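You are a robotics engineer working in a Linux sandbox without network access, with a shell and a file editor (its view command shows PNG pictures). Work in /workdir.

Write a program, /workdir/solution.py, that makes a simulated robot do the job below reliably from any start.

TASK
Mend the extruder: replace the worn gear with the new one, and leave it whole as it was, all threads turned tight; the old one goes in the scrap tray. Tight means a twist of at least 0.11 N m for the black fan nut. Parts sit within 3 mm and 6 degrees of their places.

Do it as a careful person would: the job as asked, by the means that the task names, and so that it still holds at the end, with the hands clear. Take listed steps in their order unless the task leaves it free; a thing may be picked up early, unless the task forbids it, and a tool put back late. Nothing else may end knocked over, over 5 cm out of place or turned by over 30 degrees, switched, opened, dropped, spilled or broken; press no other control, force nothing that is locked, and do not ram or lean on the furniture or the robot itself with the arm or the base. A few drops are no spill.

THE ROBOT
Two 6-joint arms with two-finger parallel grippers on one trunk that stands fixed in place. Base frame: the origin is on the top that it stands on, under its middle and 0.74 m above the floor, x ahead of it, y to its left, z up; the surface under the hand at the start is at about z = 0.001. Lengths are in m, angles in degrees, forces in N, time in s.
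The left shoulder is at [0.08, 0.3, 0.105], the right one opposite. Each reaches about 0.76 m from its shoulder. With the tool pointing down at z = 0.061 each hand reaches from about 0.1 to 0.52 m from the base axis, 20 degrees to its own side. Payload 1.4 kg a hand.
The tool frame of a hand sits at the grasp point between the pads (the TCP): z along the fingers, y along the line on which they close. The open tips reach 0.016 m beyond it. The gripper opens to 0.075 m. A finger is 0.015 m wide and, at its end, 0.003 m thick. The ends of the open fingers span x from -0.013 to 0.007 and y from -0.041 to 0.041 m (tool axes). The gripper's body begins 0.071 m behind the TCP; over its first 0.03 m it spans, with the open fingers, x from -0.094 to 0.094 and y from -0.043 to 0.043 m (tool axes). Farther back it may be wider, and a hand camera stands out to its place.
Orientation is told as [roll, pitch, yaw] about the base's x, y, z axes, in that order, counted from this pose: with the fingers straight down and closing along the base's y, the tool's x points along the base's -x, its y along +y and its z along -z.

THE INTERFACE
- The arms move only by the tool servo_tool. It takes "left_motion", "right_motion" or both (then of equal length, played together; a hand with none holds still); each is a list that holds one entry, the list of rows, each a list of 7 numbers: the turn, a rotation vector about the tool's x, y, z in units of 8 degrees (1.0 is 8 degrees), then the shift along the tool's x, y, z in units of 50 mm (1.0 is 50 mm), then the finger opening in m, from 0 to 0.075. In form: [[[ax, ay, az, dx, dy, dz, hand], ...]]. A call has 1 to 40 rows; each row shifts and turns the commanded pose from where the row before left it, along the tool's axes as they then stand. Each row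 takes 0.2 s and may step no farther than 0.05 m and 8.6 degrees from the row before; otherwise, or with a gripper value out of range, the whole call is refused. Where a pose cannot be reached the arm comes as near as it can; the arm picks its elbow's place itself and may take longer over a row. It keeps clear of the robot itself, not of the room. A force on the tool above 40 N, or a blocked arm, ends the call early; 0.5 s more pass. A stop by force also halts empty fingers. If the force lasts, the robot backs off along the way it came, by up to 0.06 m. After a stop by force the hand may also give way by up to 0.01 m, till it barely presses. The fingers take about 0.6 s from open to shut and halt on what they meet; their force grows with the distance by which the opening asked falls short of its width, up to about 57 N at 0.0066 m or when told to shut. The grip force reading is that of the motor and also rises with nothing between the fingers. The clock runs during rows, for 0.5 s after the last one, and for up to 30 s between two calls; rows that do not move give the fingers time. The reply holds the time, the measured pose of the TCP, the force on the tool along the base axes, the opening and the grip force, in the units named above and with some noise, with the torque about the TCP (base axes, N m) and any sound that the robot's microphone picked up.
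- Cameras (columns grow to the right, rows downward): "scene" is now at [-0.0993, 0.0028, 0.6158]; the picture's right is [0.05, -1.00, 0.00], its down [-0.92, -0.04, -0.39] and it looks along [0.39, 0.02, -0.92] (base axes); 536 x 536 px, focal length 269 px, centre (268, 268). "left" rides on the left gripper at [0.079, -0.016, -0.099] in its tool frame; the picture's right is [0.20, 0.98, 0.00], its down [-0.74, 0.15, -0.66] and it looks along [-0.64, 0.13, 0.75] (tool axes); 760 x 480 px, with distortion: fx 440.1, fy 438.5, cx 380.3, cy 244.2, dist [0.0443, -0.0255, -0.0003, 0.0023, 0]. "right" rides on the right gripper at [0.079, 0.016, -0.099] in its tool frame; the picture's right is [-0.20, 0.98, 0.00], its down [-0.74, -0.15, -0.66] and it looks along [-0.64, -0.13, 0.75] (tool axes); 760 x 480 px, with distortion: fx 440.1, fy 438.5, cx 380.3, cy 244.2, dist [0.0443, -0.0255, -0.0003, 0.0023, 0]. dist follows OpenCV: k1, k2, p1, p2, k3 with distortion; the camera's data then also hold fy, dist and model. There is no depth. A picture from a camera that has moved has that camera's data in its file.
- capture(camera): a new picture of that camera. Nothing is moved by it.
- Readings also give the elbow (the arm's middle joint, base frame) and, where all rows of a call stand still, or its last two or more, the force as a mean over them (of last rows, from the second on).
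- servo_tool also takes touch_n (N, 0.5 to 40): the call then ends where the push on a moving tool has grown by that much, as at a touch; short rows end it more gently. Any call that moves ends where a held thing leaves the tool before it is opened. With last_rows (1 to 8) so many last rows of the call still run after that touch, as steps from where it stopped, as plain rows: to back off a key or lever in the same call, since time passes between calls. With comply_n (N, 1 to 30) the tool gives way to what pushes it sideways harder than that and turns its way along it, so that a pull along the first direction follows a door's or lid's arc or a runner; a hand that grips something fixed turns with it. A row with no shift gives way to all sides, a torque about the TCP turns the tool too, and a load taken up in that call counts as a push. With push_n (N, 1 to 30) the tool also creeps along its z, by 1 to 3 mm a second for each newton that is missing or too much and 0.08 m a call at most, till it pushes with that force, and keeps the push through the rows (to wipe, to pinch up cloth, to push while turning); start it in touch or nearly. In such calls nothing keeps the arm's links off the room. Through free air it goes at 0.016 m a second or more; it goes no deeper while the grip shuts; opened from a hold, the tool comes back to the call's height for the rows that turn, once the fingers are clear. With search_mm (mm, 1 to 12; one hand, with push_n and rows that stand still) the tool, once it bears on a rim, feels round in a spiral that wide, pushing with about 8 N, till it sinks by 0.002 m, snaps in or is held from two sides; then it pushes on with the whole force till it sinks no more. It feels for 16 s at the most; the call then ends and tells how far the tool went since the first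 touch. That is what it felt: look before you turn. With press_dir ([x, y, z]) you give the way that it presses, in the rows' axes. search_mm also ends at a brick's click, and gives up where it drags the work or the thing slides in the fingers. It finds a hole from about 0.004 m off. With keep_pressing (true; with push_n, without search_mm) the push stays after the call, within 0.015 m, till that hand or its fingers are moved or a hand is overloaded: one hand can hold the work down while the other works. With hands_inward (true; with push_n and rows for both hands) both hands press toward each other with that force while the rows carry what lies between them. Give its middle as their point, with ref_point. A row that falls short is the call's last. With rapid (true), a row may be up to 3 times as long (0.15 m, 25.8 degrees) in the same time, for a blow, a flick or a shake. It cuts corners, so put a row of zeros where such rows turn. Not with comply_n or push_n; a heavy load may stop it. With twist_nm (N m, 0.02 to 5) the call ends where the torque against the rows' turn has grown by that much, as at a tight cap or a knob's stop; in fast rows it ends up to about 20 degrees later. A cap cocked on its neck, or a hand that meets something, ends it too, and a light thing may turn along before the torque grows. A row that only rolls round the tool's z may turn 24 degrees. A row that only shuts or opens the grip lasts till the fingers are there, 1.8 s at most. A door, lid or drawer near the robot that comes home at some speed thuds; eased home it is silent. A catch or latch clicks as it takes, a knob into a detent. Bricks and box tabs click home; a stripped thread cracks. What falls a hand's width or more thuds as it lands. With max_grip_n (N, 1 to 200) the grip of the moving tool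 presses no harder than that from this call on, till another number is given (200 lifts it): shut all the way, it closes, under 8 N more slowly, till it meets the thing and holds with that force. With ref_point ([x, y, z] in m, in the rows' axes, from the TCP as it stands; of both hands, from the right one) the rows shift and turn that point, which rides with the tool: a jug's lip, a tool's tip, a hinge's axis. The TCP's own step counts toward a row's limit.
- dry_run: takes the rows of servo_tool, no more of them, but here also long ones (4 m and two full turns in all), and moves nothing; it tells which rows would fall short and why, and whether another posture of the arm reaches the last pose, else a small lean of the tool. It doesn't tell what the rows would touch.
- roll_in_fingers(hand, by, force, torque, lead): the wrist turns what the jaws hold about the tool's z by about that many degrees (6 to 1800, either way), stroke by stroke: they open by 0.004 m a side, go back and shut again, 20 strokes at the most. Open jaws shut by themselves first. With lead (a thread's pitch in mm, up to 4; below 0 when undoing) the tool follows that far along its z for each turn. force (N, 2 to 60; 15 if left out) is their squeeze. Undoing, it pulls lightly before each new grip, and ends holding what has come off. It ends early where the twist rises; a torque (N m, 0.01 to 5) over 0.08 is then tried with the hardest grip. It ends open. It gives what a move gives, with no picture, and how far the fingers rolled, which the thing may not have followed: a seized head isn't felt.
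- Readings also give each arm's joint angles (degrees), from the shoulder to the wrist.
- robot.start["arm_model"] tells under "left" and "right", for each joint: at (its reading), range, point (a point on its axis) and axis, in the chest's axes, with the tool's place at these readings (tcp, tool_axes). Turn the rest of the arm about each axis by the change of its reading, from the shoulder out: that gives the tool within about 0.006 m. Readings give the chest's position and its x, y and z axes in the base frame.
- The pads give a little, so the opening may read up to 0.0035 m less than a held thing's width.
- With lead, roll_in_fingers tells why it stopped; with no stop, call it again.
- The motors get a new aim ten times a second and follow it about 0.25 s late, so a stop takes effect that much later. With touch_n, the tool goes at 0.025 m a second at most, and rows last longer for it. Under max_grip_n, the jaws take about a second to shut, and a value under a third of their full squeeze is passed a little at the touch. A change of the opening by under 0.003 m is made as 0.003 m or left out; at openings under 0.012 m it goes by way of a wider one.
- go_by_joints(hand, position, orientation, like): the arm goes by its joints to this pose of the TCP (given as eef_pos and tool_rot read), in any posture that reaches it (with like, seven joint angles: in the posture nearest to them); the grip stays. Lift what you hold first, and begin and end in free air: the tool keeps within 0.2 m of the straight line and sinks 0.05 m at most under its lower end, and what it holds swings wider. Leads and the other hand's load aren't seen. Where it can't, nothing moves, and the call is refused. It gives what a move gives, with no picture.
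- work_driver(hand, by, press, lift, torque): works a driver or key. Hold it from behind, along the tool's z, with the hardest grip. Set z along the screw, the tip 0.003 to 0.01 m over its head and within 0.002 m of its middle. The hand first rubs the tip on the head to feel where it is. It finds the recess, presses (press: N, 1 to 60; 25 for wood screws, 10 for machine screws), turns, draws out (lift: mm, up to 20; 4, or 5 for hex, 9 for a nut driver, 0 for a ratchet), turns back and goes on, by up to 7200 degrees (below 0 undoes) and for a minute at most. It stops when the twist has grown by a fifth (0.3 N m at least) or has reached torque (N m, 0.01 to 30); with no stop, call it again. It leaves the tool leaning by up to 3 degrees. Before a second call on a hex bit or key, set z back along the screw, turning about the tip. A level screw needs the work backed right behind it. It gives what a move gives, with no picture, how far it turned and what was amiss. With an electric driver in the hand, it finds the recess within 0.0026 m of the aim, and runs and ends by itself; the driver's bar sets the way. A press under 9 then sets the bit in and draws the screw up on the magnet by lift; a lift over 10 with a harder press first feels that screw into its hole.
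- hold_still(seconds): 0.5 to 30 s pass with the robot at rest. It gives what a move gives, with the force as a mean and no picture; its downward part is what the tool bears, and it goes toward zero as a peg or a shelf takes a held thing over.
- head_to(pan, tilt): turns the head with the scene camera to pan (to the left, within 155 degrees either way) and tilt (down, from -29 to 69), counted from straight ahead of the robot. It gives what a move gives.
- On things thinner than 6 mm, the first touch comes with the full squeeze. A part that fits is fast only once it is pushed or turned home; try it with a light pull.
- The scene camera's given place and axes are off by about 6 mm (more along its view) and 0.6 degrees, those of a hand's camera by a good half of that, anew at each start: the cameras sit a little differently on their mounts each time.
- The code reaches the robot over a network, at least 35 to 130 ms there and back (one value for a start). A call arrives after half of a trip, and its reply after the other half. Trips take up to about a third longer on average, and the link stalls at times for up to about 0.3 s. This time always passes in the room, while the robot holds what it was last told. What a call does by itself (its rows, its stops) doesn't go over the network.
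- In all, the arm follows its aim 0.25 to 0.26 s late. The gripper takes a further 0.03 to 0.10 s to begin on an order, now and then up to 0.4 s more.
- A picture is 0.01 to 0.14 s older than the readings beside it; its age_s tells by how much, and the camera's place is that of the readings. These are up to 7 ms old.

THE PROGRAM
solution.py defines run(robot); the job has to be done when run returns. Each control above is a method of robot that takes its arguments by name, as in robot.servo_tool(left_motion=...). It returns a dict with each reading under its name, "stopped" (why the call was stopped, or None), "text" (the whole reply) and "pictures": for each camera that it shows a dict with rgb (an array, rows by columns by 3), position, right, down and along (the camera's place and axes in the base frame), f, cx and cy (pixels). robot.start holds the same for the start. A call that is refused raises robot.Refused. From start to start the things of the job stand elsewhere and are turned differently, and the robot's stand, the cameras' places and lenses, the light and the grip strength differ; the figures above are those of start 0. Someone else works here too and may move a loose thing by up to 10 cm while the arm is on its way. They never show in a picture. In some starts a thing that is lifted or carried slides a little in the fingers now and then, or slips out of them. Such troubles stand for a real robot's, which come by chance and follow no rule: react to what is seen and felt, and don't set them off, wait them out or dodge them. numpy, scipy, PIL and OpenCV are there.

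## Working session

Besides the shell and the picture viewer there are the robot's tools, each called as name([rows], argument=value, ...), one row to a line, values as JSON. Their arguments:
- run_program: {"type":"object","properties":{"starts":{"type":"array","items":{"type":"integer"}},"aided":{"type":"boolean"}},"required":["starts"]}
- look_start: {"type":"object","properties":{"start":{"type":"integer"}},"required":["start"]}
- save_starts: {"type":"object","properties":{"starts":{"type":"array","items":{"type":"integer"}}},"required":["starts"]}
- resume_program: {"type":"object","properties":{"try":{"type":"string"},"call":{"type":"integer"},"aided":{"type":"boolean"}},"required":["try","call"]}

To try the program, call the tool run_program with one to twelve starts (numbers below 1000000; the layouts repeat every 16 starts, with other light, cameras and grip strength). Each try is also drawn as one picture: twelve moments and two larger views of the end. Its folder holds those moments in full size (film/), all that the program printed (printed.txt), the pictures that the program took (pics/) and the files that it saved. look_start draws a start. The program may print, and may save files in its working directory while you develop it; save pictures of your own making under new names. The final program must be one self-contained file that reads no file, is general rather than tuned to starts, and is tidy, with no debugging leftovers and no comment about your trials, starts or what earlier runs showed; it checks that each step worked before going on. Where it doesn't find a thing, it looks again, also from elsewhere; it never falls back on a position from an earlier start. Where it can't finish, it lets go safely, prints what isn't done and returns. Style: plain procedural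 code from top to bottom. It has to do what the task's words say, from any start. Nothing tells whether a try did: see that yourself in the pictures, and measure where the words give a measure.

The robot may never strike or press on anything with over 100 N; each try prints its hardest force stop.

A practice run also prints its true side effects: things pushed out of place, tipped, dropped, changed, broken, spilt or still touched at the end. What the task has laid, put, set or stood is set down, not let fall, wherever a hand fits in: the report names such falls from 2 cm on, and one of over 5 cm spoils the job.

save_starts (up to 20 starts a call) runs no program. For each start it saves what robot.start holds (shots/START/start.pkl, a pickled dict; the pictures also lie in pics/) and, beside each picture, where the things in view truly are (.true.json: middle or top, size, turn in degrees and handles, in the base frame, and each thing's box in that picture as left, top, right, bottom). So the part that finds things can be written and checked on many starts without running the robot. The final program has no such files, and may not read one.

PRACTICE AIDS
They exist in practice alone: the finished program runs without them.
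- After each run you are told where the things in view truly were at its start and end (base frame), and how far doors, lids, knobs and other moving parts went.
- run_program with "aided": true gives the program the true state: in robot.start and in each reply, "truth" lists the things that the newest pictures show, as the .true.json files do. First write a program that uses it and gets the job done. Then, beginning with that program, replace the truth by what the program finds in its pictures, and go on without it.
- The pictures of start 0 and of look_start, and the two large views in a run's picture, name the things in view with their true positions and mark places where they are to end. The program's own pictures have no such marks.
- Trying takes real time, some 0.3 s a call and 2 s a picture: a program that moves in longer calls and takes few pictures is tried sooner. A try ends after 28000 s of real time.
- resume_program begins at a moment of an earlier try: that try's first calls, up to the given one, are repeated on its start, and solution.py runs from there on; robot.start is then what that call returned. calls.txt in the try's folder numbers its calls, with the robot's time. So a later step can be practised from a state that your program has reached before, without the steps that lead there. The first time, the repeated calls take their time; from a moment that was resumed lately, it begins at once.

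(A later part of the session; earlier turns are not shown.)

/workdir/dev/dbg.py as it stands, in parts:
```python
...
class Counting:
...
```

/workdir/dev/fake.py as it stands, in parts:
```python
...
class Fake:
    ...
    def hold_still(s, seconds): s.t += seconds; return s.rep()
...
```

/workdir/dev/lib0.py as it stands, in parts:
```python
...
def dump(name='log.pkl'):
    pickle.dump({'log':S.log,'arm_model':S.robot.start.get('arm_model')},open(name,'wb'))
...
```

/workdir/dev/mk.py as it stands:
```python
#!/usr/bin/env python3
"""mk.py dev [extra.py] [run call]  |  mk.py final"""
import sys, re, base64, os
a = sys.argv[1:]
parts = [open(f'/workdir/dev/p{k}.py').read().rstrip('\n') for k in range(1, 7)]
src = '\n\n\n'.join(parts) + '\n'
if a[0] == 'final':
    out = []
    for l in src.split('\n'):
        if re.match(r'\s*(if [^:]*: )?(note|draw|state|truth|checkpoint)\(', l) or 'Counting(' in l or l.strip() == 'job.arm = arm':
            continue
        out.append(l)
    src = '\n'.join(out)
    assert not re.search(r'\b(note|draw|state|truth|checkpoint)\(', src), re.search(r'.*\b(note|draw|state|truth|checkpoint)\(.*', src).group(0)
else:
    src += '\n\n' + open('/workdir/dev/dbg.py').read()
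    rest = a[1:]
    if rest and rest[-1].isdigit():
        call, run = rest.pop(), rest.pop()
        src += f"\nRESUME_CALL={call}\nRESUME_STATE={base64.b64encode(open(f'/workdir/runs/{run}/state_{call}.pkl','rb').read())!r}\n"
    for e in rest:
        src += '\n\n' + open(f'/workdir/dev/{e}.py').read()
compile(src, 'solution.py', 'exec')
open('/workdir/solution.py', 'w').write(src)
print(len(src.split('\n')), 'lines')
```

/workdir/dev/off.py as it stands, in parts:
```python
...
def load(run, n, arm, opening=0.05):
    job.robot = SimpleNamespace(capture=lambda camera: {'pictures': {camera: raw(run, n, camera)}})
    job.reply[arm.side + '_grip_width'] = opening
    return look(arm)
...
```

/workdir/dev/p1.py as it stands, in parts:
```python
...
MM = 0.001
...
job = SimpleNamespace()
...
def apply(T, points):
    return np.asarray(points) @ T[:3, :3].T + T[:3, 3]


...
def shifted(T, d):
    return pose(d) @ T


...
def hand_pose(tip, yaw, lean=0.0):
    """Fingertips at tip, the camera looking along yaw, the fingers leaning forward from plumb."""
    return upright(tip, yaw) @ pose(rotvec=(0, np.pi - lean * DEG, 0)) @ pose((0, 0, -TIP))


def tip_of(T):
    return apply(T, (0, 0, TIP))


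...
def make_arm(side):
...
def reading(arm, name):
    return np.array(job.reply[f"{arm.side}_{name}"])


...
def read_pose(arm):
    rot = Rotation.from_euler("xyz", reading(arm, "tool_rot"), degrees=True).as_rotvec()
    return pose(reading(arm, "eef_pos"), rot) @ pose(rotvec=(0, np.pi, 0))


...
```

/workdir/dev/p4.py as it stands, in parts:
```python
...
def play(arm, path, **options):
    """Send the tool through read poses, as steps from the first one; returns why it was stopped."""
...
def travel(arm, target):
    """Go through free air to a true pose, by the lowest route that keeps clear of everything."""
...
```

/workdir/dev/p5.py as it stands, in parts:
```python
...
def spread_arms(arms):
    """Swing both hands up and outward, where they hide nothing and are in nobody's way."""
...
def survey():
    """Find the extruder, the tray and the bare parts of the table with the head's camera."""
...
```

View /workdir/pics/m.png

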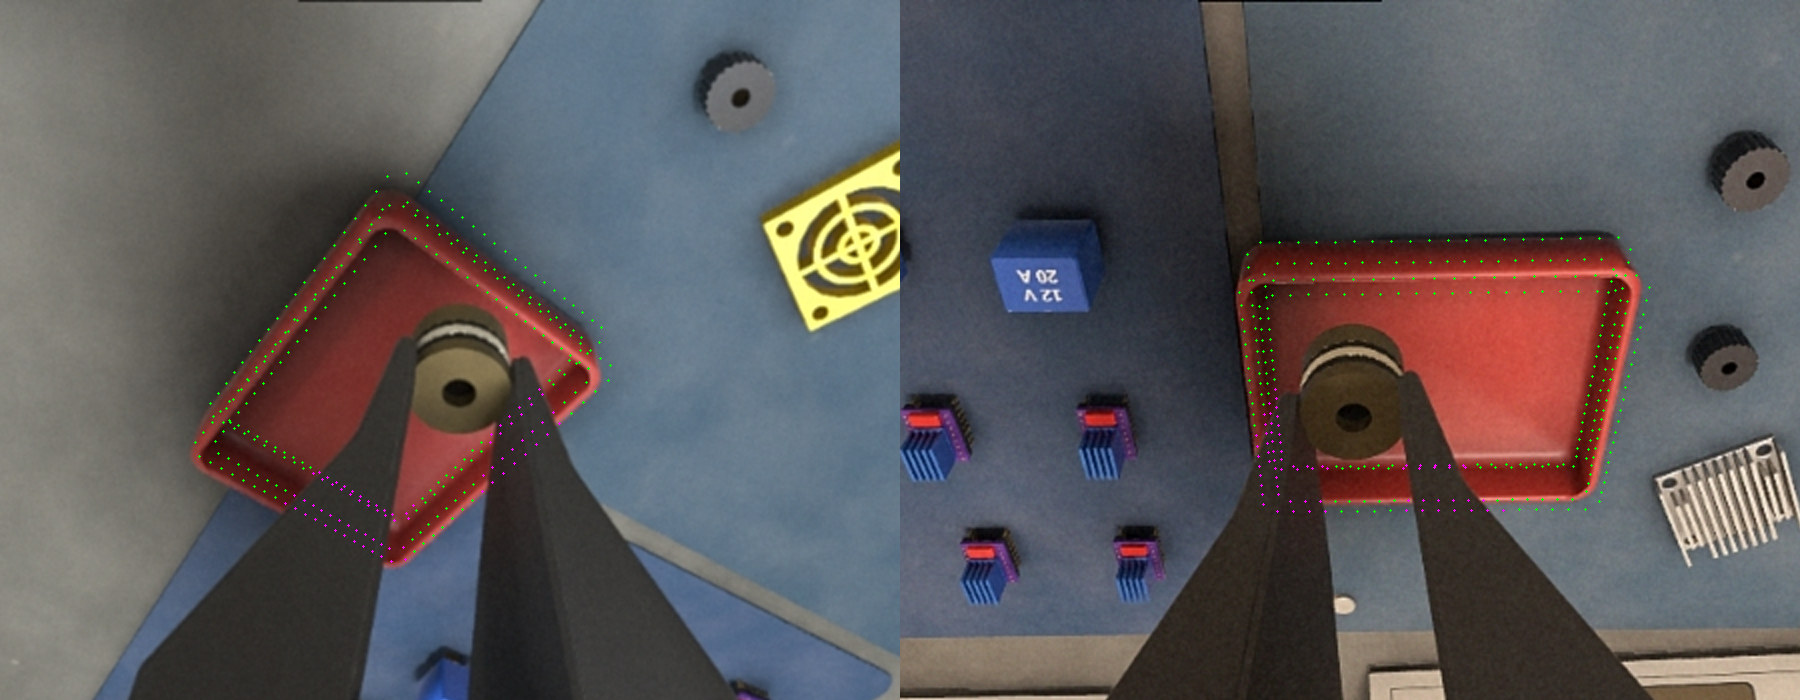

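```bash
cd /workdir && grep "lower\|mouth\|searched\|MISHAP\|DONE\|round " runs/010_start4/printed.txt | sed 's/stopped in row/STOP/; s/(right hand).*//; s/yaw [-0-9.]* //; s/Mz.* g / g /' | cut -c1-130 | head -100
```

```text
[20 38] DONE new gear table
[28 50] lower 8.3 tip [-14.37  16.04 126.61] F [ 1.  -0.2 -0.8]  g 0.026 0.1 STOP 3 
[29 52] lower 5.4 tip [-13.9   15.64 123.78] F [-1.2  0.   0.1]  g 0.026 0.2 STOP 3 
[30 53] lower 0.7 tip [-14.64  16.17 119.06] F [-0.8  0.6 -0.6]  g 0.026 0.0 STOP 2 
[31 54] lower 0.7 tip [-14.64  16.17 119.06] F [ 0.  -0.3 -0.6]  g 0.026 0.1 
[32 55] round near nut tip [-15.48  15.63 118.32] F [ 0.2 -0.1  0.8]  g 0.026 0.1 
[130 266] lower 6.0 tip [ -17.58 -119.86    5.34] F [0.4 1.1 1.4]  g 0.016 27.3 STOP 4 
[131 266] lower 6.5 tip [ -18.08 -119.07    5.86] F [-0.5 -0.2  0.3]  g 0.016 26.8 STOP 2 
[134 269] DONE near nut table
[145 283] lower 10.8 tip [ 16.62 -16.3  129.1 ] F [-0.3 -0.4 -0.1]  g 0.026 0.1 STOP 2 
[146 285] lower 7.4 tip [ 16.62 -16.07 125.7 ] F [-0.5  0.8 -1.2]  g 0.026 0.0 STOP 3 
[147 286] lower 0.3 tip [ 15.89 -16.68 118.66] F [-0.5 -0.5  0.2]  g 0.026 0.1 
[149 288] round far nut tip [ 15.95 -15.74 118.62] F [ 1.2 -0.4  0.3]  g 0.026 0.0 
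[245 496] lower 5.8 tip [  39.78 -109.69    4.97] F [0.9 0.4 1.1]  g 0.016 27.1 STOP 4 
[246 497] lower 5.8 tip [  39.23 -109.68    4.93] F [0.5 0.5 1.3]  g 0.016 27.1 STOP 2 
[249 500] DONE far nut table
[258 512] lower 5.6 tip [  0.19  -0.47 115.37] F [-0.1  0.1 -0.1]  g 0.055 0.0 STOP 2 
[259 513] lower 1.0 tip [  0.34   0.98 110.85] F [-0.3 -0.7 -0.2]  g 0.055 0.1 
[261 516] round fan guard tip [  0.41  -0.3  109.14] F [0.7 0.8 0.2]  g 0.055 0.0 
[268 527] lower 8.9 tip [-170.63   19.52    6.07] F [-0.2 -1.8  0.2]  g 0.04 26.3 STOP 3 
[269 528] lower 8.7 tip [-171.05   19.63    5.87] F [-0.2  1.2  0.8]  g 0.04 27.2 STOP 2 
[272 531] DONE fan guard table
[282 547] lower 0.4 tip [  0.17   0.11 101.19] F [1.9 1.  1. ]  g 0.055 0.1 STOP 3 
[283 548] lower 1.6 tip [  0.7    0.1  102.41] F [-0.1  0.4 -0.3]  g 0.055 0.1 
the fingers did not get round the fan; trying again
[283 548] MISHAP the fingers did not get round the fan
[295 562] lower -0.1 tip [  0.62  -0.34 100.78] F [0.5 1.3 1.2]  g 0.055 0.0 
[295 562] round fan tip [  0.62  -0.34 100.78] F [0.5 1.3 1.2]  g 0.055 0.0 
[302 574] lower 6.2 tip [-81.94 -90.38   5.08] F [0.7 2.1 1. ]  g 0.04 27.6 STOP 4 
[303 575] lower 6.2 tip [-81.85 -90.5    5.06] F [ 0.2 -0.5 -0.2]  g 0.04 27.5 STOP 2 
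[306 578] DONE fan table
[315 591] lower 10.6 tip [  0.44   0.77 100.93] F [0.9 0.5 0.1]  g 0.055 0.1 STOP 2 
[316 593] lower 0.8 tip [ 0.99 -0.62 91.12] F [ 0.  -0.3  0. ]  g 0.055 0.0 
[317 594] round heat sink tip [ 0.57  0.18 90.71] F [ 0.1 -0.6 -0.4]  g 0.055 0.1 
[324 605] lower 5.1 tip [102.35 -89.97   3.75] F [-0.6 -0.8  0.2]  g 0.04 27.1 STOP 4 
[325 606] lower 5.1 tip [102.25 -89.77   3.75] F [0.1 0.2 0.7]  g 0.04 27.9 STOP 2 
[328 609] DONE heat sink table
[340 626] lower -0.2 tip [-0.54 -0.01 81.08] F [ 0.3 -0.5  0.5]  g 0.055 0.1 
[342 628] round cover tip [ 1.2  -0.01 81.79] F [-1.4 -0.4 -0.7]  g 0.055 0.2 
[349 641] lower 10.7 tip [-81.08  99.27   8.77] F [-0.2 -1.7  0.5]  g 0.041 26.6 STOP 3 
[350 642] lower 10.4 tip [-81.59  99.48   8.47] F [0.7 2.6 1.3]  g 0.041 26.9 STOP 2 
[353 645] DONE cover table
[365 664] lower 0.4 tip [-0.13  0.38 71.43] F [-0.1  0.   1.3]  g 0.022 0.0 
[365 664] round bearing tip [-0.13  0.38 71.43] F [-0.1  0.   1.3]  g 0.022 0.0 
[373 680] lower 6.5 tip [-101.99  -42.12    5.45] F [ 0.  -0.7  1.1]  g 0.015 27.0 STOP 4 
[374 681] lower 6.1 tip [-101.59  -42.98    5.01] F [-0.6  1.   1. ]  g 0.015 27.3 STOP 2 
[377 684] DONE bearing table
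[390 706] lower 1.4 tip [ 0.94 -1.21 66.45] F [-0.6  0.5  0.6]  g 0.022 0.1 
[392 708] round worn gear tip [-0.7   0.42 66.64] F [ 0.7 -0.1 -0.1]  g 0.022 0.2 
[402 727] lower 0.7 tip [  37.19 -202.19   15.25] F [-0.4  0.9  0.7]  g 0.016 26.3 STOP 4 
[403 728] lower 0.7 tip [  37.28 -202.38   15.25] F [ 0.2 -0.1  1.3]  g 0.016 27.0 STOP 1 
[406 731] DONE worn gear tray
[416 746] lower 0.2 tip [-59.87 -20.71  15.07] F [ 1.5 -0.2  0. ]  g 0.027 0.0 
[418 749] round new gear tip [-60.74 -22.11  14.55] F [ 0.2  1.4 -0.5]  g 0.027 0.0 
[425 760] lower 8.9 tip [-90.03   5.63  13.94] F [-1.8 -1.1  0.4]  g 0.016 26.4 STOP 3 
[426 760] lower 8.8 tip [-90.01   5.63  13.85] F [-0.4 -1.2  0.7]  g 0.016 27.5 STOP 2 
[439 778] lower 0.2 tip [-88.85  -1.7   10.8 ] F [ 0.9 -0.7  0.6]  g 0.027 0.1 
[440 780] round new gear tip [-87.74  -0.69  10.1 ] F [-0.3  0.1  0.2]  g 0.027 0.0 
[452 800] at mouth tip [ 0.14  0.31 90.58] F [-0.2 -1.2  0. ]  g 0.016 27.1 
[453 801] lower 5.1 tip [-0.29  1.71 87.93] F [ 0.  -0.5 -1.2]  g 0.016 26.9 STOP 2 
[454 802] lower 4.6 tip [ 0.56  1.36 87.46] F [1.8 0.2 2.1]  g 0.016 27.1 STOP 2 
[455 819] searched tip [ 0.78  1.49 86.66] F [ 1.3 -0.7  9.4]  g 0.016 26.3 
[455 819] MISHAP the new gear does not slip on
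[469 836] at mouth tip [-0.22  0.75 90.86] F [-0.2 -0.9 -0.5]  g 0.016 26.3 
[470 837] lower 1.1 tip [-0.58 -0.31 83.96] F [ 0.  -0.7 -0.6]  g 0.016 27.1 STOP 3 
[471 838] lower 1.1 tip [-0.28 -0.01 83.96] F [-1.1 -1.6 -0.7]  g 0.016 26.6 
[472 840] lower 4.4 tip [-0.47  0.54 64.29] F [-1.1 -1.9 -0.5]  g 0.016 26.8 STOP 7 
[473 842] lower 5.2 tip [-0.02  0.24 65.02] F [ 1.3  0.7 -0.2]  g 0.016 27.0 STOP 2 
[477 846] DONE new gear seat
[485 863] lower 0.9 tip [-102.21  -44.88    4.73] F [-0.4 -0.4  2.7]  g 0.026 0.3 STOP 3 
[486 865] lower 1.2 tip [-102.82  -44.22    5.  ] F [ 0.5 -0.5  0.7]  g 0.026 0.1 STOP 1 
[487 866] round bearing tip [-101.79  -45.04    4.6 ] F [-1.1 -0.2  5.2]  g 0.026 0.2 
[507 895] at mouth tip [-1.63  1.87 87.58] F [ 0.3  0.  -0.2]  g 0.015 27.5 
[508 896] lower 3.2 tip [-0.82  2.37 82.76] F [-1.8 -0.6  0.4]  g 0.015 27.8 STOP 3 
[509 898] lower 2.8 tip [-1.02  2.39 82.28] F [-1.4  0.   0. ]  g 0.015 28.1 STOP 1 
[510 899] lower 11.7 tip [-0.93  2.3  82.18] F [ 0.6 -1.1 -0.2]  g 0.015 27.9 STOP 2 
[520 917] MISHAP the bearing is not on the extruder
```

```bash
cd /workdir && cat > dev/e9.py <<'E'
def run(robot):
    job.robot, job.reply, job.letdowns = Counting(robot), robot.start, []
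    left, right = make_arm("left"), make_arm("right")
    spread_arms((left, right))
    survey()
    arm = left if job.extruder[1, 3] > -0.007 else right
    T0 = hand_pose(apply(job.extruder, (-0.085, 0, 0.088)), -50, 6)
    travel(arm, T0)
    log = []
    def go(tag, ds, hold=2, **o):
        path = [cmd[0]] + [shifted(T0, np.array(d) * MM) for d in ds]
        path += path[-1:] * hold
        play(arm, path, **o); cmd[0] = path[-1]
        log.append((tag, ds[-1], read_pose(arm), reading(arm, 'ft_force'), job.reply['stopped']))
    cmd = [T0]
    for ax in range(3):
        e = np.eye(3)[ax]
        for s in list(np.arange(0, 2.1, .35)) + list(np.arange(2.1, -2.1, -.35)) + list(np.arange(-2.1, 0.1, .35)):
            go(f'step{ax}', [e * s], 1)
    rng = np.random.default_rng(1)
    for k in range(8):
        d = rng.normal(size=3) * 4
        go('away', [d]); go('back', [np.zeros(3)])
    for k in range(8):
        d = rng.normal(size=3) * 4
        go('away', [d]); go('dither', [np.array([np.cos(t), np.sin(t), 0.7 * np.sin(t + 1)]) * 2.5 * (1 - i / 15) for i, t in enumerate(np.arange(16) * np.pi / 2.5)])
    for k in range(6):
        d = rng.normal(size=3) * 3 + (0, 0, 12)
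        go('away', [d]); go('top', [(0, 0, 8)]); go('down', [(0, 0, 6), (0, 0, 4), (0, 0, 2), (0, 0, 0)])
    for k in range(4):
        job.reply = job.robot.hold_still(seconds=1.5); log.append(('still', (0, 0, 0), read_pose(arm), reading(arm, 'ft_force'), None))
    pickle.dump((T0, log, arm), open('log.pkl', 'wb'))
E
python3 dev/mk.py dev e9
```

```text
1543 lines
```

run_program(starts=[4,7,20,25,35,40], aided=true)

```text
start 4: the program ran to its end; ended at 194 s after 140 calls; force stops 0; side effects: none; picture: runs/011_start4/film.png
truly, at the start (base frame, m): cooling fan middle [0.305, -0.032, 0.102], turned -90.0 degrees; fan guard middle [0.305, -0.032, 0.11], turned -90.0 degrees; scrap tray top [0.349, -0.234, 0.006], turned 90.0 degrees; stepper driver middle [0.37, -0.337, 0.014], turned -90.0 degrees; stepper driver middle [0.43, -0.337, 0.014], turned -90.0 degrees; scrap tray middle [0.349, -0.234, 0.013], turned 90.0 degrees; plug-in relay middle [0.305, -0.338, 0.017], turned -90.0 degrees; stepper driver middle [0.37, -0.392, 0.014], turned -90.0 degrees; stepper driver middle [0.43, -0.392, 0.014], turned -90.0 degrees; plug-in relay middle [0.305, -0.393, 0.017], turned -90.0 degrees; folded teal t-shirt middle [0.215, 0.509, 0.031], turned -89.0 degrees; folded teal t-shirt middle [0.218, 0.513, 0.01], turned -91.0 degrees; leaflet middle [0.592, -0.036, 0.133], turned -86.0 degrees; leaflet middle [0.619, -0.552, 0.133], turned -90.0 degrees; display module middle [0.22, -0.567, 0.01], turned -90.0 degrees; menu knob middle [0.22, -0.642, 0.01], turned -90.0 degrees
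truly, at the end (base frame, m): new gear middle [0.239, -0.055, 0.009], turned -92.0 degrees; extruder cover middle [0.305, -0.033, 0.082], turned -90.0 degrees; heat sink middle [0.305, -0.032, 0.091], turned -90.0 degrees; cooling fan middle [0.305, -0.032, 0.102], turned -90.0 degrees; fan guard middle [0.305, -0.032, 0.11], turned -90.0 degrees; scrap tray top [0.349, -0.234, 0.006], turned 90.0 degrees; folded teal t-shirt middle [0.215, 0.509, 0.031], turned -89.0 degrees; folded teal t-shirt middle [0.218, 0.513, 0.01], turned -91.0 degrees; scrap tray middle [0.349, -0.234, 0.013], turned 90.0 degrees; plug-in relay middle [0.305, -0.338, 0.017], turned -90.0 degrees; stepper driver middle [0.37, -0.337, 0.014], turned -90.0 degrees; leaflet middle [0.592, -0.036, 0.133], turned -86.0 degrees; plug-in relay middle [0.305, -0.393, 0.017], turned -90.0 degrees; stepper driver middle [0.43, -0.337, 0.014], turned -90.0 degrees; stepper driver middle [0.37, -0.392, 0.014], turned -90.0 degrees; stepper driver middle [0.43, -0.392, 0.014], turned -90.0 degrees
[4 9] board [ 0.31 -0.04  0.  ] -0.314 0.938 [200.39 180.45  81.22]
[4 9] tray [ 0.36 -0.24 -0.  ] 90.935 0.887 1.0
[4 9] tray [ 0.31 -0.04  0.  ] 90.715 0.571 0.438
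[4 9] tray [ 0.35 -0.24  0.  ] 90.946 0.75 1.0

start 7: the program ran to its end; ended at 196 s after 140 calls; force stops 0; side effects: none; picture: runs/011_start7/film.png
truly, at the start (base frame, m): new gear middle [0.142, 0.067, 0.007], turned -25.0 degrees; extruder cover middle [0.305, 0.167, 0.082], turned -90.0 degrees; heat sink middle [0.305, 0.168, 0.091], turned -90.0 degrees; cooling fan middle [0.305, 0.168, 0.102], turned -90.0 degrees; fan guard middle [0.305, 0.168, 0.11], turned -90.0 degrees; black fan nut middle [0.321, 0.151, 0.119], turned -90.0 degrees; black fan nut middle [0.289, 0.184, 0.119], turned -90.0 degrees; scrap tray top [0.211, -0.078, 0.006], turned 84.0 degrees; stepper driver middle [0.37, -0.192, 0.014], turned -90.0 degrees; stepper driver middle [0.43, -0.192, 0.014], turned -90.0 degrees; plug-in relay middle [0.305, -0.193, 0.017], turned -90.0 degrees; stepper driver middle [0.37, -0.137, 0.014], turned -90.0 degrees; stepper driver middle [0.43, -0.137, 0.014], turned -90.0 degrees; plug-in relay middle [0.305, -0.138, 0.017], turned -90.0 degrees; processor module middle [0.22, -0.277, 0.009], turned -90.0 degrees; leaflet middle [0.619, -0.352, 0.133], turned -90.0 degrees
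truly, at the end (base frame, m): new gear middle [0.142, 0.067, 0.007], turned -25.0 degrees; scrap tray top [0.211, -0.078, 0.006], turned 84.0 degrees; yellow fuse middle [0.28, -0.528, 0.017], turned -90.0 degrees; terminal block middle [0.335, -0.527, 0.018], turned -90.0 degrees; terminal block middle [0.387, -0.527, 0.018], turned -90.0 degrees; menu knob middle [0.22, -0.442, 0.01], turned -90.0 degrees; terminal block middle [0.439, -0.527, 0.018], turned -90.0 degrees; display module middle [0.22, -0.367, 0.01], turned -90.0 degrees; scrap tray middle [0.211, -0.078, 0.013], turned 84.0 degrees; processor module middle [0.22, -0.277, 0.009], turned -90.0 degrees; plug-in relay middle [0.305, -0.138, 0.017], turned -90.0 degrees; stepper driver middle [0.37, -0.137, 0.014], turned -90.0 degrees; leaflet middle [0.596, 0.176, 0.133], turned -92.0 degrees; plug-in relay middle [0.305, -0.193, 0.017], turned -90.0 degrees; stepper driver middle [0.43, -0.137, 0.014], turned -90.0 degrees; leaflet middle [0.619, -0.352, 0.133], turned -90.0 degrees
[4 9] board [0.3  0.16 0.  ] 0.752 0.859 [180.56 170.03  72.55]
[4 9] tray [ 0.21 -0.08  0.  ] 84.986 0.662 1.0
[4 9] tray [0.31 0.16 0.  ] 90.289 0.612 0.235
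[4 9] tray [ 0.36  0.18 -0.  ] -1.102 0.279 0.218

start 20: the program ran to its end; ended at 199 s after 141 calls; force stops 0; side effects: none; picture: runs/011_start20/film.png
truly, at the start (base frame, m): new gear middle [0.239, -0.055, 0.009], turned -92.0 degrees; cooling fan middle [0.305, -0.032, 0.102], turned -90.0 degrees; fan guard middle [0.305, -0.032, 0.11], turned -90.0 degrees; black fan nut middle [0.321, -0.049, 0.119], turned -90.0 degrees; black fan nut middle [0.289, -0.016, 0.119], turned -90.0 degrees; scrap tray top [0.349, -0.234, 0.006], turned 90.0 degrees; stepper driver middle [0.37, -0.337, 0.014], turned -90.0 degrees; stepper driver middle [0.43, -0.337, 0.014], turned -90.0 degrees; scrap tray middle [0.349, -0.234, 0.013], turned 90.0 degrees; plug-in relay middle [0.305, -0.338, 0.017], turned -90.0 degrees; stepper driver middle [0.37, -0.392, 0.014], turned -90.0 degrees; stepper driver middle [0.43, -0.392, 0.014], turned -90.0 degrees; plug-in relay middle [0.305, -0.393, 0.017], turned -90.0 degrees; processor module middle [0.22, -0.477, 0.009], turned -90.0 degrees; folded teal t-shirt middle [0.215, 0.509, 0.031], turned -89.0 degrees; folded teal t-shirt middle [0.218, 0.513, 0.01], turned -91.0 degrees
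truly, at the end (base frame, m): new gear middle [0.239, -0.055, 0.009], turned -92.0 degrees; extruder cover middle [0.305, -0.033, 0.082], turned -90.0 degrees; heat sink middle [0.305, -0.032, 0.091], turned -90.0 degrees; cooling fan middle [0.305, -0.032, 0.102], turned -90.0 degrees; fan guard middle [0.305, -0.032, 0.11], turned -90.0 degrees; scrap tray top [0.349, -0.234, 0.006], turned 90.0 degrees; folded teal t-shirt middle [0.215, 0.509, 0.031], turned -89.0 degrees; folded teal t-shirt middle [0.218, 0.513, 0.01], turned -91.0 degrees; scrap tray middle [0.349, -0.234, 0.013], turned 90.0 degrees; plug-in relay middle [0.305, -0.338, 0.017], turned -90.0 degrees; leaflet middle [0.592, -0.036, 0.133], turned -86.0 degrees; stepper driver middle [0.37, -0.337, 0.014], turned -90.0 degrees; plug-in relay middle [0.305, -0.393, 0.017], turned -90.0 degrees; stepper driver middle [0.43, -0.337, 0.014], turned -90.0 degrees; stepper driver middle [0.37, -0.392, 0.014], turned -90.0 degrees
[4 9] board [ 0.3  -0.02  0.  ] 0.184 0.984 [193.77 183.39  93.3 ]
[4 9] tray [ 0.36 -0.22 -0.  ] 90.811 0.713 1.0
[4 9] tray [ 0.31 -0.03  0.  ] 90.842 0.549 0.358
[4 9] tray [ 0.32 -0.22 -0.  ] 88.273 0.35 0.8

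start 25: the program ran to its end; ended at 203 s after 140 calls; force stops 0; side effects: none; picture: runs/011_start25/film.png
truly, at the start (base frame, m): new gear middle [0.192, -0.142, 0.009], turned 132.0 degrees; extruder cover middle [0.305, -0.033, 0.082], turned -90.0 degrees; heat sink middle [0.305, -0.032, 0.091], turned -90.0 degrees; cooling fan middle [0.305, -0.032, 0.102], turned -90.0 degrees; fan guard middle [0.305, -0.032, 0.11], turned -90.0 degrees; black fan nut middle [0.321, -0.049, 0.119], turned -90.0 degrees; black fan nut middle [0.289, -0.016, 0.119], turned -90.0 degrees; scrap tray top [0.293, -0.233, 0.006], turned 121.0 degrees; stepper driver middle [0.37, -0.337, 0.014], turned -90.0 degrees; stepper driver middle [0.43, -0.337, 0.014], turned -90.0 degrees; plug-in relay middle [0.305, -0.338, 0.017], turned -90.0 degrees; stepper driver middle [0.37, -0.392, 0.014], turned -90.0 degrees; stepper driver middle [0.43, -0.392, 0.014], turned -90.0 degrees; plug-in relay middle [0.305, -0.393, 0.017], turned -90.0 degrees; scrap tray middle [0.293, -0.233, 0.013], turned 121.0 degrees; processor module middle [0.22, -0.477, 0.009], turned -90.0 degrees
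truly, at the end (base frame, m): new gear middle [0.192, -0.142, 0.009], turned 132.0 degrees; extruder cover middle [0.305, -0.033, 0.082], turned -90.0 degrees; heat sink middle [0.305, -0.032, 0.091], turned -90.0 degrees; cooling fan middle [0.305, -0.032, 0.102], turned -90.0 degrees; fan guard middle [0.305, -0.032, 0.11], turned -90.0 degrees; worn gear middle [0.305, -0.032, 0.062], turned -90.0 degrees; scrap tray top [0.293, -0.233, 0.006], turned 121.0 degrees; folded teal t-shirt middle [0.215, 0.509, 0.031], turned -89.0 degrees; folded teal t-shirt middle [0.218, 0.513, 0.01], turned -91.0 degrees; scrap tray middle [0.293, -0.233, 0.013], turned 121.0 degrees; plug-in relay middle [0.305, -0.338, 0.017], turned -90.0 degrees; stepper driver middle [0.37, -0.337, 0.014], turned -90.0 degrees; leaflet middle [0.595, -0.082, 0.133], turned -90.0 degrees; plug-in relay middle [0.305, -0.393, 0.017], turned -90.0 degrees; stepper driver middle [0.43, -0.337, 0.014], turned -90.0 degrees; stepper driver middle [0.37, -0.392, 0.014], turned -90.0 degrees
[4 9] board [ 0.3  -0.04  0.  ] -0.211 0.906 [180.32 167.88  71.25]
[4 9] tray [ 0.3  -0.24 -0.  ] 121.055 0.975 1.0
[4 9] tray [ 0.31 -0.04  0.  ] 90.272 0.557 0.398
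[4 9] tray [ 0.36 -0.02  0.  ] 170.563 0.271 0.019

start 35: the program ran to its end; ended at 194 s after 140 calls; force stops 0; side effects: none; picture: runs/011_start35/film.png
truly, at the start (base frame, m): new gear middle [0.174, -0.02, 0.007], turned -177.0 degrees; heat sink middle [0.305, 0.018, 0.091], turned -90.0 degrees; cooling fan middle [0.305, 0.018, 0.102], turned -90.0 degrees; fan guard middle [0.305, 0.018, 0.11], turned -90.0 degrees; black fan nut middle [0.289, 0.034, 0.119], turned -90.0 degrees; scrap tray top [0.282, -0.174, 0.006], turned 96.0 degrees; stepper driver middle [0.37, -0.287, 0.014], turned -90.0 degrees; stepper driver middle [0.43, -0.287, 0.014], turned -90.0 degrees; stepper driver middle [0.37, -0.342, 0.014], turned -90.0 degrees; stepper driver middle [0.43, -0.342, 0.014], turned -90.0 degrees; plug-in relay middle [0.305, -0.288, 0.017], turned -90.0 degrees; plug-in relay middle [0.305, -0.343, 0.017], turned -90.0 degrees; scrap tray middle [0.282, -0.174, 0.013], turned 96.0 degrees; leaflet middle [0.619, -0.502, 0.133], turned -90.0 degrees; display module middle [0.22, -0.517, 0.01], turned -90.0 degrees; leaflet middle [0.593, 0.038, 0.133], turned -91.0 degrees
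truly, at the end (base frame, m): new gear middle [0.174, -0.02, 0.007], turned -177.0 degrees; scrap tray top [0.282, -0.174, 0.006], turned 96.0 degrees; display module middle [0.22, -0.517, 0.01], turned -90.0 degrees; menu knob middle [0.22, -0.592, 0.01], turned -90.0 degrees; yellow fuse middle [0.28, -0.678, 0.017], turned -90.0 degrees; red fuse middle [0.235, -0.678, 0.017], turned -90.0 degrees; terminal block middle [0.335, -0.677, 0.018], turned -90.0 degrees; processor module middle [0.22, -0.427, 0.009], turned -90.0 degrees; scrap tray middle [0.282, -0.174, 0.013], turned 96.0 degrees; terminal block middle [0.387, -0.677, 0.018], turned -90.0 degrees; terminal block middle [0.439, -0.677, 0.018], turned -90.0 degrees; plug-in relay middle [0.305, -0.343, 0.017], turned -90.0 degrees; stepper driver middle [0.37, -0.342, 0.014], turned -90.0 degrees; stepper driver middle [0.43, -0.342, 0.014], turned -90.0 degrees; plug-in relay middle [0.305, -0.288, 0.017], turned -90.0 degrees; stepper driver middle [0.37, -0.287, 0.014], turned -90.0 degrees
[4 9] board [0.3  0.02 0.  ] 0.723 0.953 [174.83 154.27  68.38]
[4 9] tray [ 0.29 -0.18 -0.  ] 96.459 0.812 1.0
[4 9] tray [0.31 0.03 0.  ] 90.515 0.563 0.402
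[4 9] tray [ 0.36  0.04 -0.  ] 0.975 0.383 0.067

start 40: the program ran to its end; ended at 197 s after 140 calls; force stops 0; side effects: none; picture: runs/011_start40/film.png
truly, at the start (base frame, m): new gear middle [0.17, 0.049, 0.009], turned -6.0 degrees; extruder cover middle [0.255, 0.067, 0.082], turned -90.0 degrees; heat sink middle [0.255, 0.068, 0.091], turned -90.0 degrees; cooling fan middle [0.255, 0.068, 0.102], turned -90.0 degrees; fan guard middle [0.255, 0.068, 0.11], turned -90.0 degrees; black fan nut middle [0.271, 0.051, 0.119], turned -90.0 degrees; black fan nut middle [0.239, 0.084, 0.119], turned -90.0 degrees; scrap tray top [0.236, -0.111, 0.006], turned 172.0 degrees; stepper driver middle [0.38, -0.292, 0.014], turned -90.0 degrees; stepper driver middle [0.38, -0.237, 0.014], turned -90.0 degrees; stepper driver middle [0.32, -0.292, 0.014], turned -90.0 degrees; stepper driver middle [0.32, -0.237, 0.014], turned -90.0 degrees; plug-in relay middle [0.255, -0.293, 0.017], turned -90.0 degrees; plug-in relay middle [0.255, -0.238, 0.017], turned -90.0 degrees; leaflet middle [0.569, -0.452, 0.133], turned -90.0 degrees; leaflet middle [0.551, 0.07, 0.133], turned -93.0 degrees
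truly, at the end (base frame, m): scrap tray top [0.236, -0.111, 0.006], turned 172.0 degrees; terminal block middle [0.285, -0.627, 0.018], turned -90.0 degrees; yellow fuse middle [0.23, -0.628, 0.017], turned -90.0 degrees; terminal block middle [0.337, -0.627, 0.018], turned -90.0 degrees; red fuse middle [0.185, -0.628, 0.017], turned -90.0 degrees; terminal block middle [0.389, -0.627, 0.018], turned -90.0 degrees; scrap tray middle [0.236, -0.111, 0.013], turned 172.0 degrees; processor module middle [0.17, -0.377, 0.009], turned -90.0 degrees; plug-in relay middle [0.255, -0.293, 0.017], turned -90.0 degrees; stepper driver middle [0.32, -0.292, 0.014], turned -90.0 degrees; leaflet middle [0.569, -0.452, 0.133], turned -90.0 degrees; plug-in relay middle [0.255, -0.238, 0.017], turned -90.0 degrees; stepper driver middle [0.38, -0.292, 0.014], turned -90.0 degrees; stepper driver middle [0.32, -0.237, 0.014], turned -90.0 degrees; stepper driver middle [0.38, -0.237, 0.014], turned -90.0 degrees; leaflet middle [0.551, 0.07, 0.133], turned -93.0 degrees
[4 9] board [0.25 0.07 0.  ] 0.166 0.859 [189.63 181.04  96.85]
[4 9] tray [ 0.24 -0.12  0.  ] 172.503 0.863 1.0
[4 9] tray [0.26 0.07 0.  ] 89.924 0.58 0.434
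[4 9] tray [ 0.21 -0.11  0.  ] 172.43 0.512 0.995
```

```bash
cd /workdir && ls -l --time-style=full-iso runs/011_start*/{printed.txt,film.png,log.pkl} | awk '{print $7,$9}' && cd dev && python3 - <<'E'
from off import *
np.set_printoptions(precision=1, suppress=True, linewidth=220)
for s in (4,7,20,25,35,40):
    T0,log,arm=pickle.load(open(f'/workdir/runs/011_start{s}/log.pkl','rb'))
    E=lambda l:(tip_of(l[2])-tip_of(T0))/MM-np.array(l[1])
    print('==',s)
    if s in (4,7):
      for ax in range(3):
        L=[l for l in log if l[0]==f'step{ax}']
        print(ax,'cmd',np.array([l[1][ax] for l in L]))
        print('  got',np.array([E(l)[ax]+l[1][ax] for l in L]))
    for tag in ('step0','step1','step2','back','dither','top','down','still'):
        e=np.array([E(l) for l in log if l[0]==tag]); print(tag,'mean',e.mean(0),'sd',np.round(e.std(0),2).tolist(), end=' | ')
    print()
E
```

```text
00:00:00.000000000 runs/011_start20/film.png
02:55:05.357899595 runs/011_start20/log.pkl
02:51:41.402299780 runs/011_start20/printed.txt
00:00:00.000000000 runs/011_start25/film.png
02:54:34.830306119 runs/011_start25/log.pkl
02:51:07.370298536 runs/011_start25/printed.txt
00:00:00.000000000 runs/011_start35/film.png
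02:54:47.294543281 runs/011_start35/log.pkl
02:51:06.390298500 runs/011_start35/printed.txt
00:00:00.000000000 runs/011_start4/film.png
02:54:28.734305896 runs/011_start4/log.pkl
02:51:07.646298546 runs/011_start4/printed.txt
00:00:00.000000000 runs/011_start40/film.png
02:54:59.980480145 runs/011_start40/log.pkl
02:51:40.570299749 runs/011_start40/printed.txt
00:00:00.000000000 runs/011_start7/film.png
02:54:29.717109199 runs/011_start7/log.pkl
02:51:07.146298528 runs/011_start7/printed.txt
== 4
0 cmd [ 0.   0.3  0.7  1.   1.4  1.8  2.1  2.1  1.8  1.4  1.   0.7  0.3 -0.  -0.4 -0.7 -1.1 -1.4 -1.8 -2.1 -2.1 -1.8 -1.4 -1.  -0.7 -0.3  0. ]
  got [-1.4 -0.9 -0.9 -0.3  0.2  0.9  1.4  1.4  0.7  0.7  0.8  0.  -0.8 -0.8 -0.8 -0.8 -1.4 -2.4 -2.4 -2.6 -2.6 -2.8 -2.3 -2.  -1.7 -1.1 -1.1]
1 cmd [ 0.   0.3  0.7  1.   1.4  1.8  2.1  2.1  1.8  1.4  1.   0.7  0.3 -0.  -0.4 -0.7 -1.1 -1.4 -1.8 -2.1 -2.1 -1.8 -1.4 -1.  -0.7 -0.3  0. ]
  got [-0.5 -0.4 -0.4  0.7  0.7  0.8  0.9  0.8  0.9  0.9  0.9  0.6  0.6 -0.2 -0.5 -1.2 -1.7 -2.5 -2.9 -2.6 -2.7 -3.3 -3.1 -1.8 -1.7 -1.4 -0.4]
2 cmd [ 0.   0.3  0.7  1.   1.4  1.8  2.1  2.1  1.8  1.4  1.   0.7  0.3 -0.  -0.4 -0.7 -1.1 -1.4 -1.8 -2.1 -2.1 -1.8 -1.4 -1.  -0.7 -0.3  0. ]
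  got [-0.5 -0.5 -0.3 -0.2 -0.1 -0.1  0.6  0.6  0.7  0.8  0.5  0.4  0.4 -1.6 -1.5 -1.5 -1.5 -1.5 -2.5 -2.5 -2.5 -2.5 -2.5 -2.6 -1.3 -1.  -1.1]
step0 mean [-0.8 -0.6 -0.8] sd [0.36, 0.47, 0.33] | step1 mean [-1.3 -0.7 -1.1] sd [0.39, 0.45, 0.52] | step2 mean [-1.2 -0.8 -0.9] sd [0.4, 0.55, 0.49] | back mean [-0.9 -0.9 -0.7] sd [0.57, 0.5, 0.49] | dither mean [-0.9 -0.8 -1.1] sd [0.53, 0.61, 0.53] | top mean [-0.5 -0.7 -0.6] sd [0.73, 0.44, 0.6] | down mean [-0.4 -0.7 -0.9] sd [0.66, 0.28, 0.61] | still mean [-1.1 -1.1 -1.7] sd [0.0, 0.0, 0.0] | 
== 7
0 cmd [ 0.   0.3  0.7  1.   1.4  1.8  2.1  2.1  1.8  1.4  1.   0.7  0.3 -0.  -0.4 -0.7 -1.1 -1.4 -1.8 -2.1 -2.1 -1.8 -1.4 -1.  -0.7 -0.3  0. ]
  got [ 0.9  0.9  1.5  1.5  2.2  2.2  2.7  2.7  2.6  2.2  2.3  1.9  1.9  1.   1.   0.9  0.5  0.5 -0.5 -0.6 -0.6 -0.6 -0.6 -0.3 -0.3  0.3  0.4]
1 cmd [ 0.   0.3  0.7  1.   1.4  1.8  2.1  2.1  1.8  1.4  1.   0.7  0.3 -0.  -0.4 -0.7 -1.1 -1.4 -1.8 -2.1 -2.1 -1.8 -1.4 -1.  -0.7 -0.3  0. ]
  got [-0.5 -0.   0.2  0.3  0.3  1.1  1.1  1.2  1.2  1.2  0.8  0.8  0.3  0.3  0.2 -0.2 -0.2 -1.6 -2.3 -2.3 -2.4 -2.4 -2.4 -2.  -2.  -1.  -1. ]
2 cmd [ 0.   0.3  0.7  1.   1.4  1.8  2.1  2.1  1.8  1.4  1.   0.7  0.3 -0.  -0.4 -0.7 -1.1 -1.4 -1.8 -2.1 -2.1 -1.8 -1.4 -1.  -0.7 -0.3  0. ]
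  got [-0.4 -0.4 -0.4  0.3  0.3  0.6  0.6  0.7  0.7  0.7  0.7  0.1  0.1  0.1 -0.6 -0.7 -1.5 -1.6 -1.6 -1.6 -1.6 -1.6 -1.6 -1.6 -1.6 -0.8 -0.7]
step0 mean [ 1.  -0.4 -0.5] sd [0.42, 0.41, 0.24] | step1 mean [ 1.  -0.4 -0.5] sd [0.5, 0.52, 0.3] | step2 mean [ 0.9 -0.7 -0.5] sd [0.35, 0.3, 0.52] | back mean [ 0.9 -0.5 -0.4] sd [0.4, 0.34, 0.23] | dither mean [ 1.5 -0.2 -0.4] sd [0.22, 0.38, 0.27] | top mean [ 1.6  0.2 -0.4] sd [0.16, 0.3, 0.19] | down mean [ 1.4  0.3 -0. ] sd [0.29, 0.22, 0.24] | still mean [ 1.8  0.1 -0.6] sd [0.0, 0.05, 0.04] | 
== 20
step0 mean [-0.9 -0.1 -0.1] sd [0.47, 0.5, 0.32] | step1 mean [-0.8  0.2  0. ] sd [0.39, 0.36, 0.35] | step2 mean [-0.6 -0.3 -0.2] sd [0.45, 0.31, 0.7] | back mean [-1.   0.2  0.2] sd [0.43, 0.36, 0.46] | dither mean [-0.5  0.5 -0.2] sd [0.55, 0.57, 0.24] | top mean [-0.5  0.3  0.2] sd [0.43, 0.51, 0.34] | down mean [-0.2  0.5  0.2] sd [0.55, 0.16, 0.36] | still mean [-0.5  0.2 -0.3] sd [0.0, 0.04, 0.08] | 
== 25
step0 mean [ 0.6 -2.  -2.4] sd [0.66, 0.65, 0.65] | step1 mean [ 0.6 -1.9 -3. ] sd [0.92, 0.51, 0.47] | step2 mean [ 1.  -1.8 -2.8] sd [0.48, 0.42, 0.45] | back mean [ 0.3 -1.5 -2.9] sd [0.7, 0.41, 0.33] | dither mean [ 1.  -1.  -2.9] sd [0.62, 0.5, 0.54] | top mean [ 1.6 -1.8 -3. ] sd [0.87, 0.52, 0.7] | down mean [ 1.2 -1.7 -2.8] sd [0.42, 0.31, 0.32] | still mean [ 0.9 -1.4 -3. ] sd [0.0, 0.0, 0.04] | 
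== 35
step0 mean [1.3 0.2 1.5] sd [0.43, 0.36, 0.36] | step1 mean [ 1.3 -0.4  1.3] sd [0.38, 0.46, 0.41] | step2 mean [ 1.4 -0.2  1.4] sd [0.2, 0.25, 0.68] | back mean [ 0.9 -0.1  1.6] sd [0.3, 0.34, 0.3] | dither mean [ 1.1 -0.1  1.5] sd [0.25, 0.38, 0.28] | top mean [1.2 0.9 1.6] sd [0.43, 0.22, 0.49] | down mean [1.3 0.7 1.9] sd [0.31, 0.47, 0.38] | still mean [ 1.1 -0.1  2.1] sd [0.0, 0.04, 0.07] | 
== 40
step0 mean [0.8 0.1 0.6] sd [0.33, 0.28, 0.43] | step1 mean [0.9 0.2 0.5] sd [0.41, 0.38, 0.23] | step2 mean [0.8 0.2 0.2] sd [0.34, 0.36, 0.75] | back mean [1.1 0.3 0.6] sd [0.4, 0.69, 0.5] | dither mean [1.5 0.6 0.3] sd [0.29, 0.56, 0.33] | top mean [1.8 0.8 1. ] sd [0.23, 0.46, 0.24] | down mean [1.8 0.9 0.9] sd [0.27, 0.38, 0.37] | still mean [1.7 1.2 0.6] sd [0.0, 0.04, 0.05] | 
```

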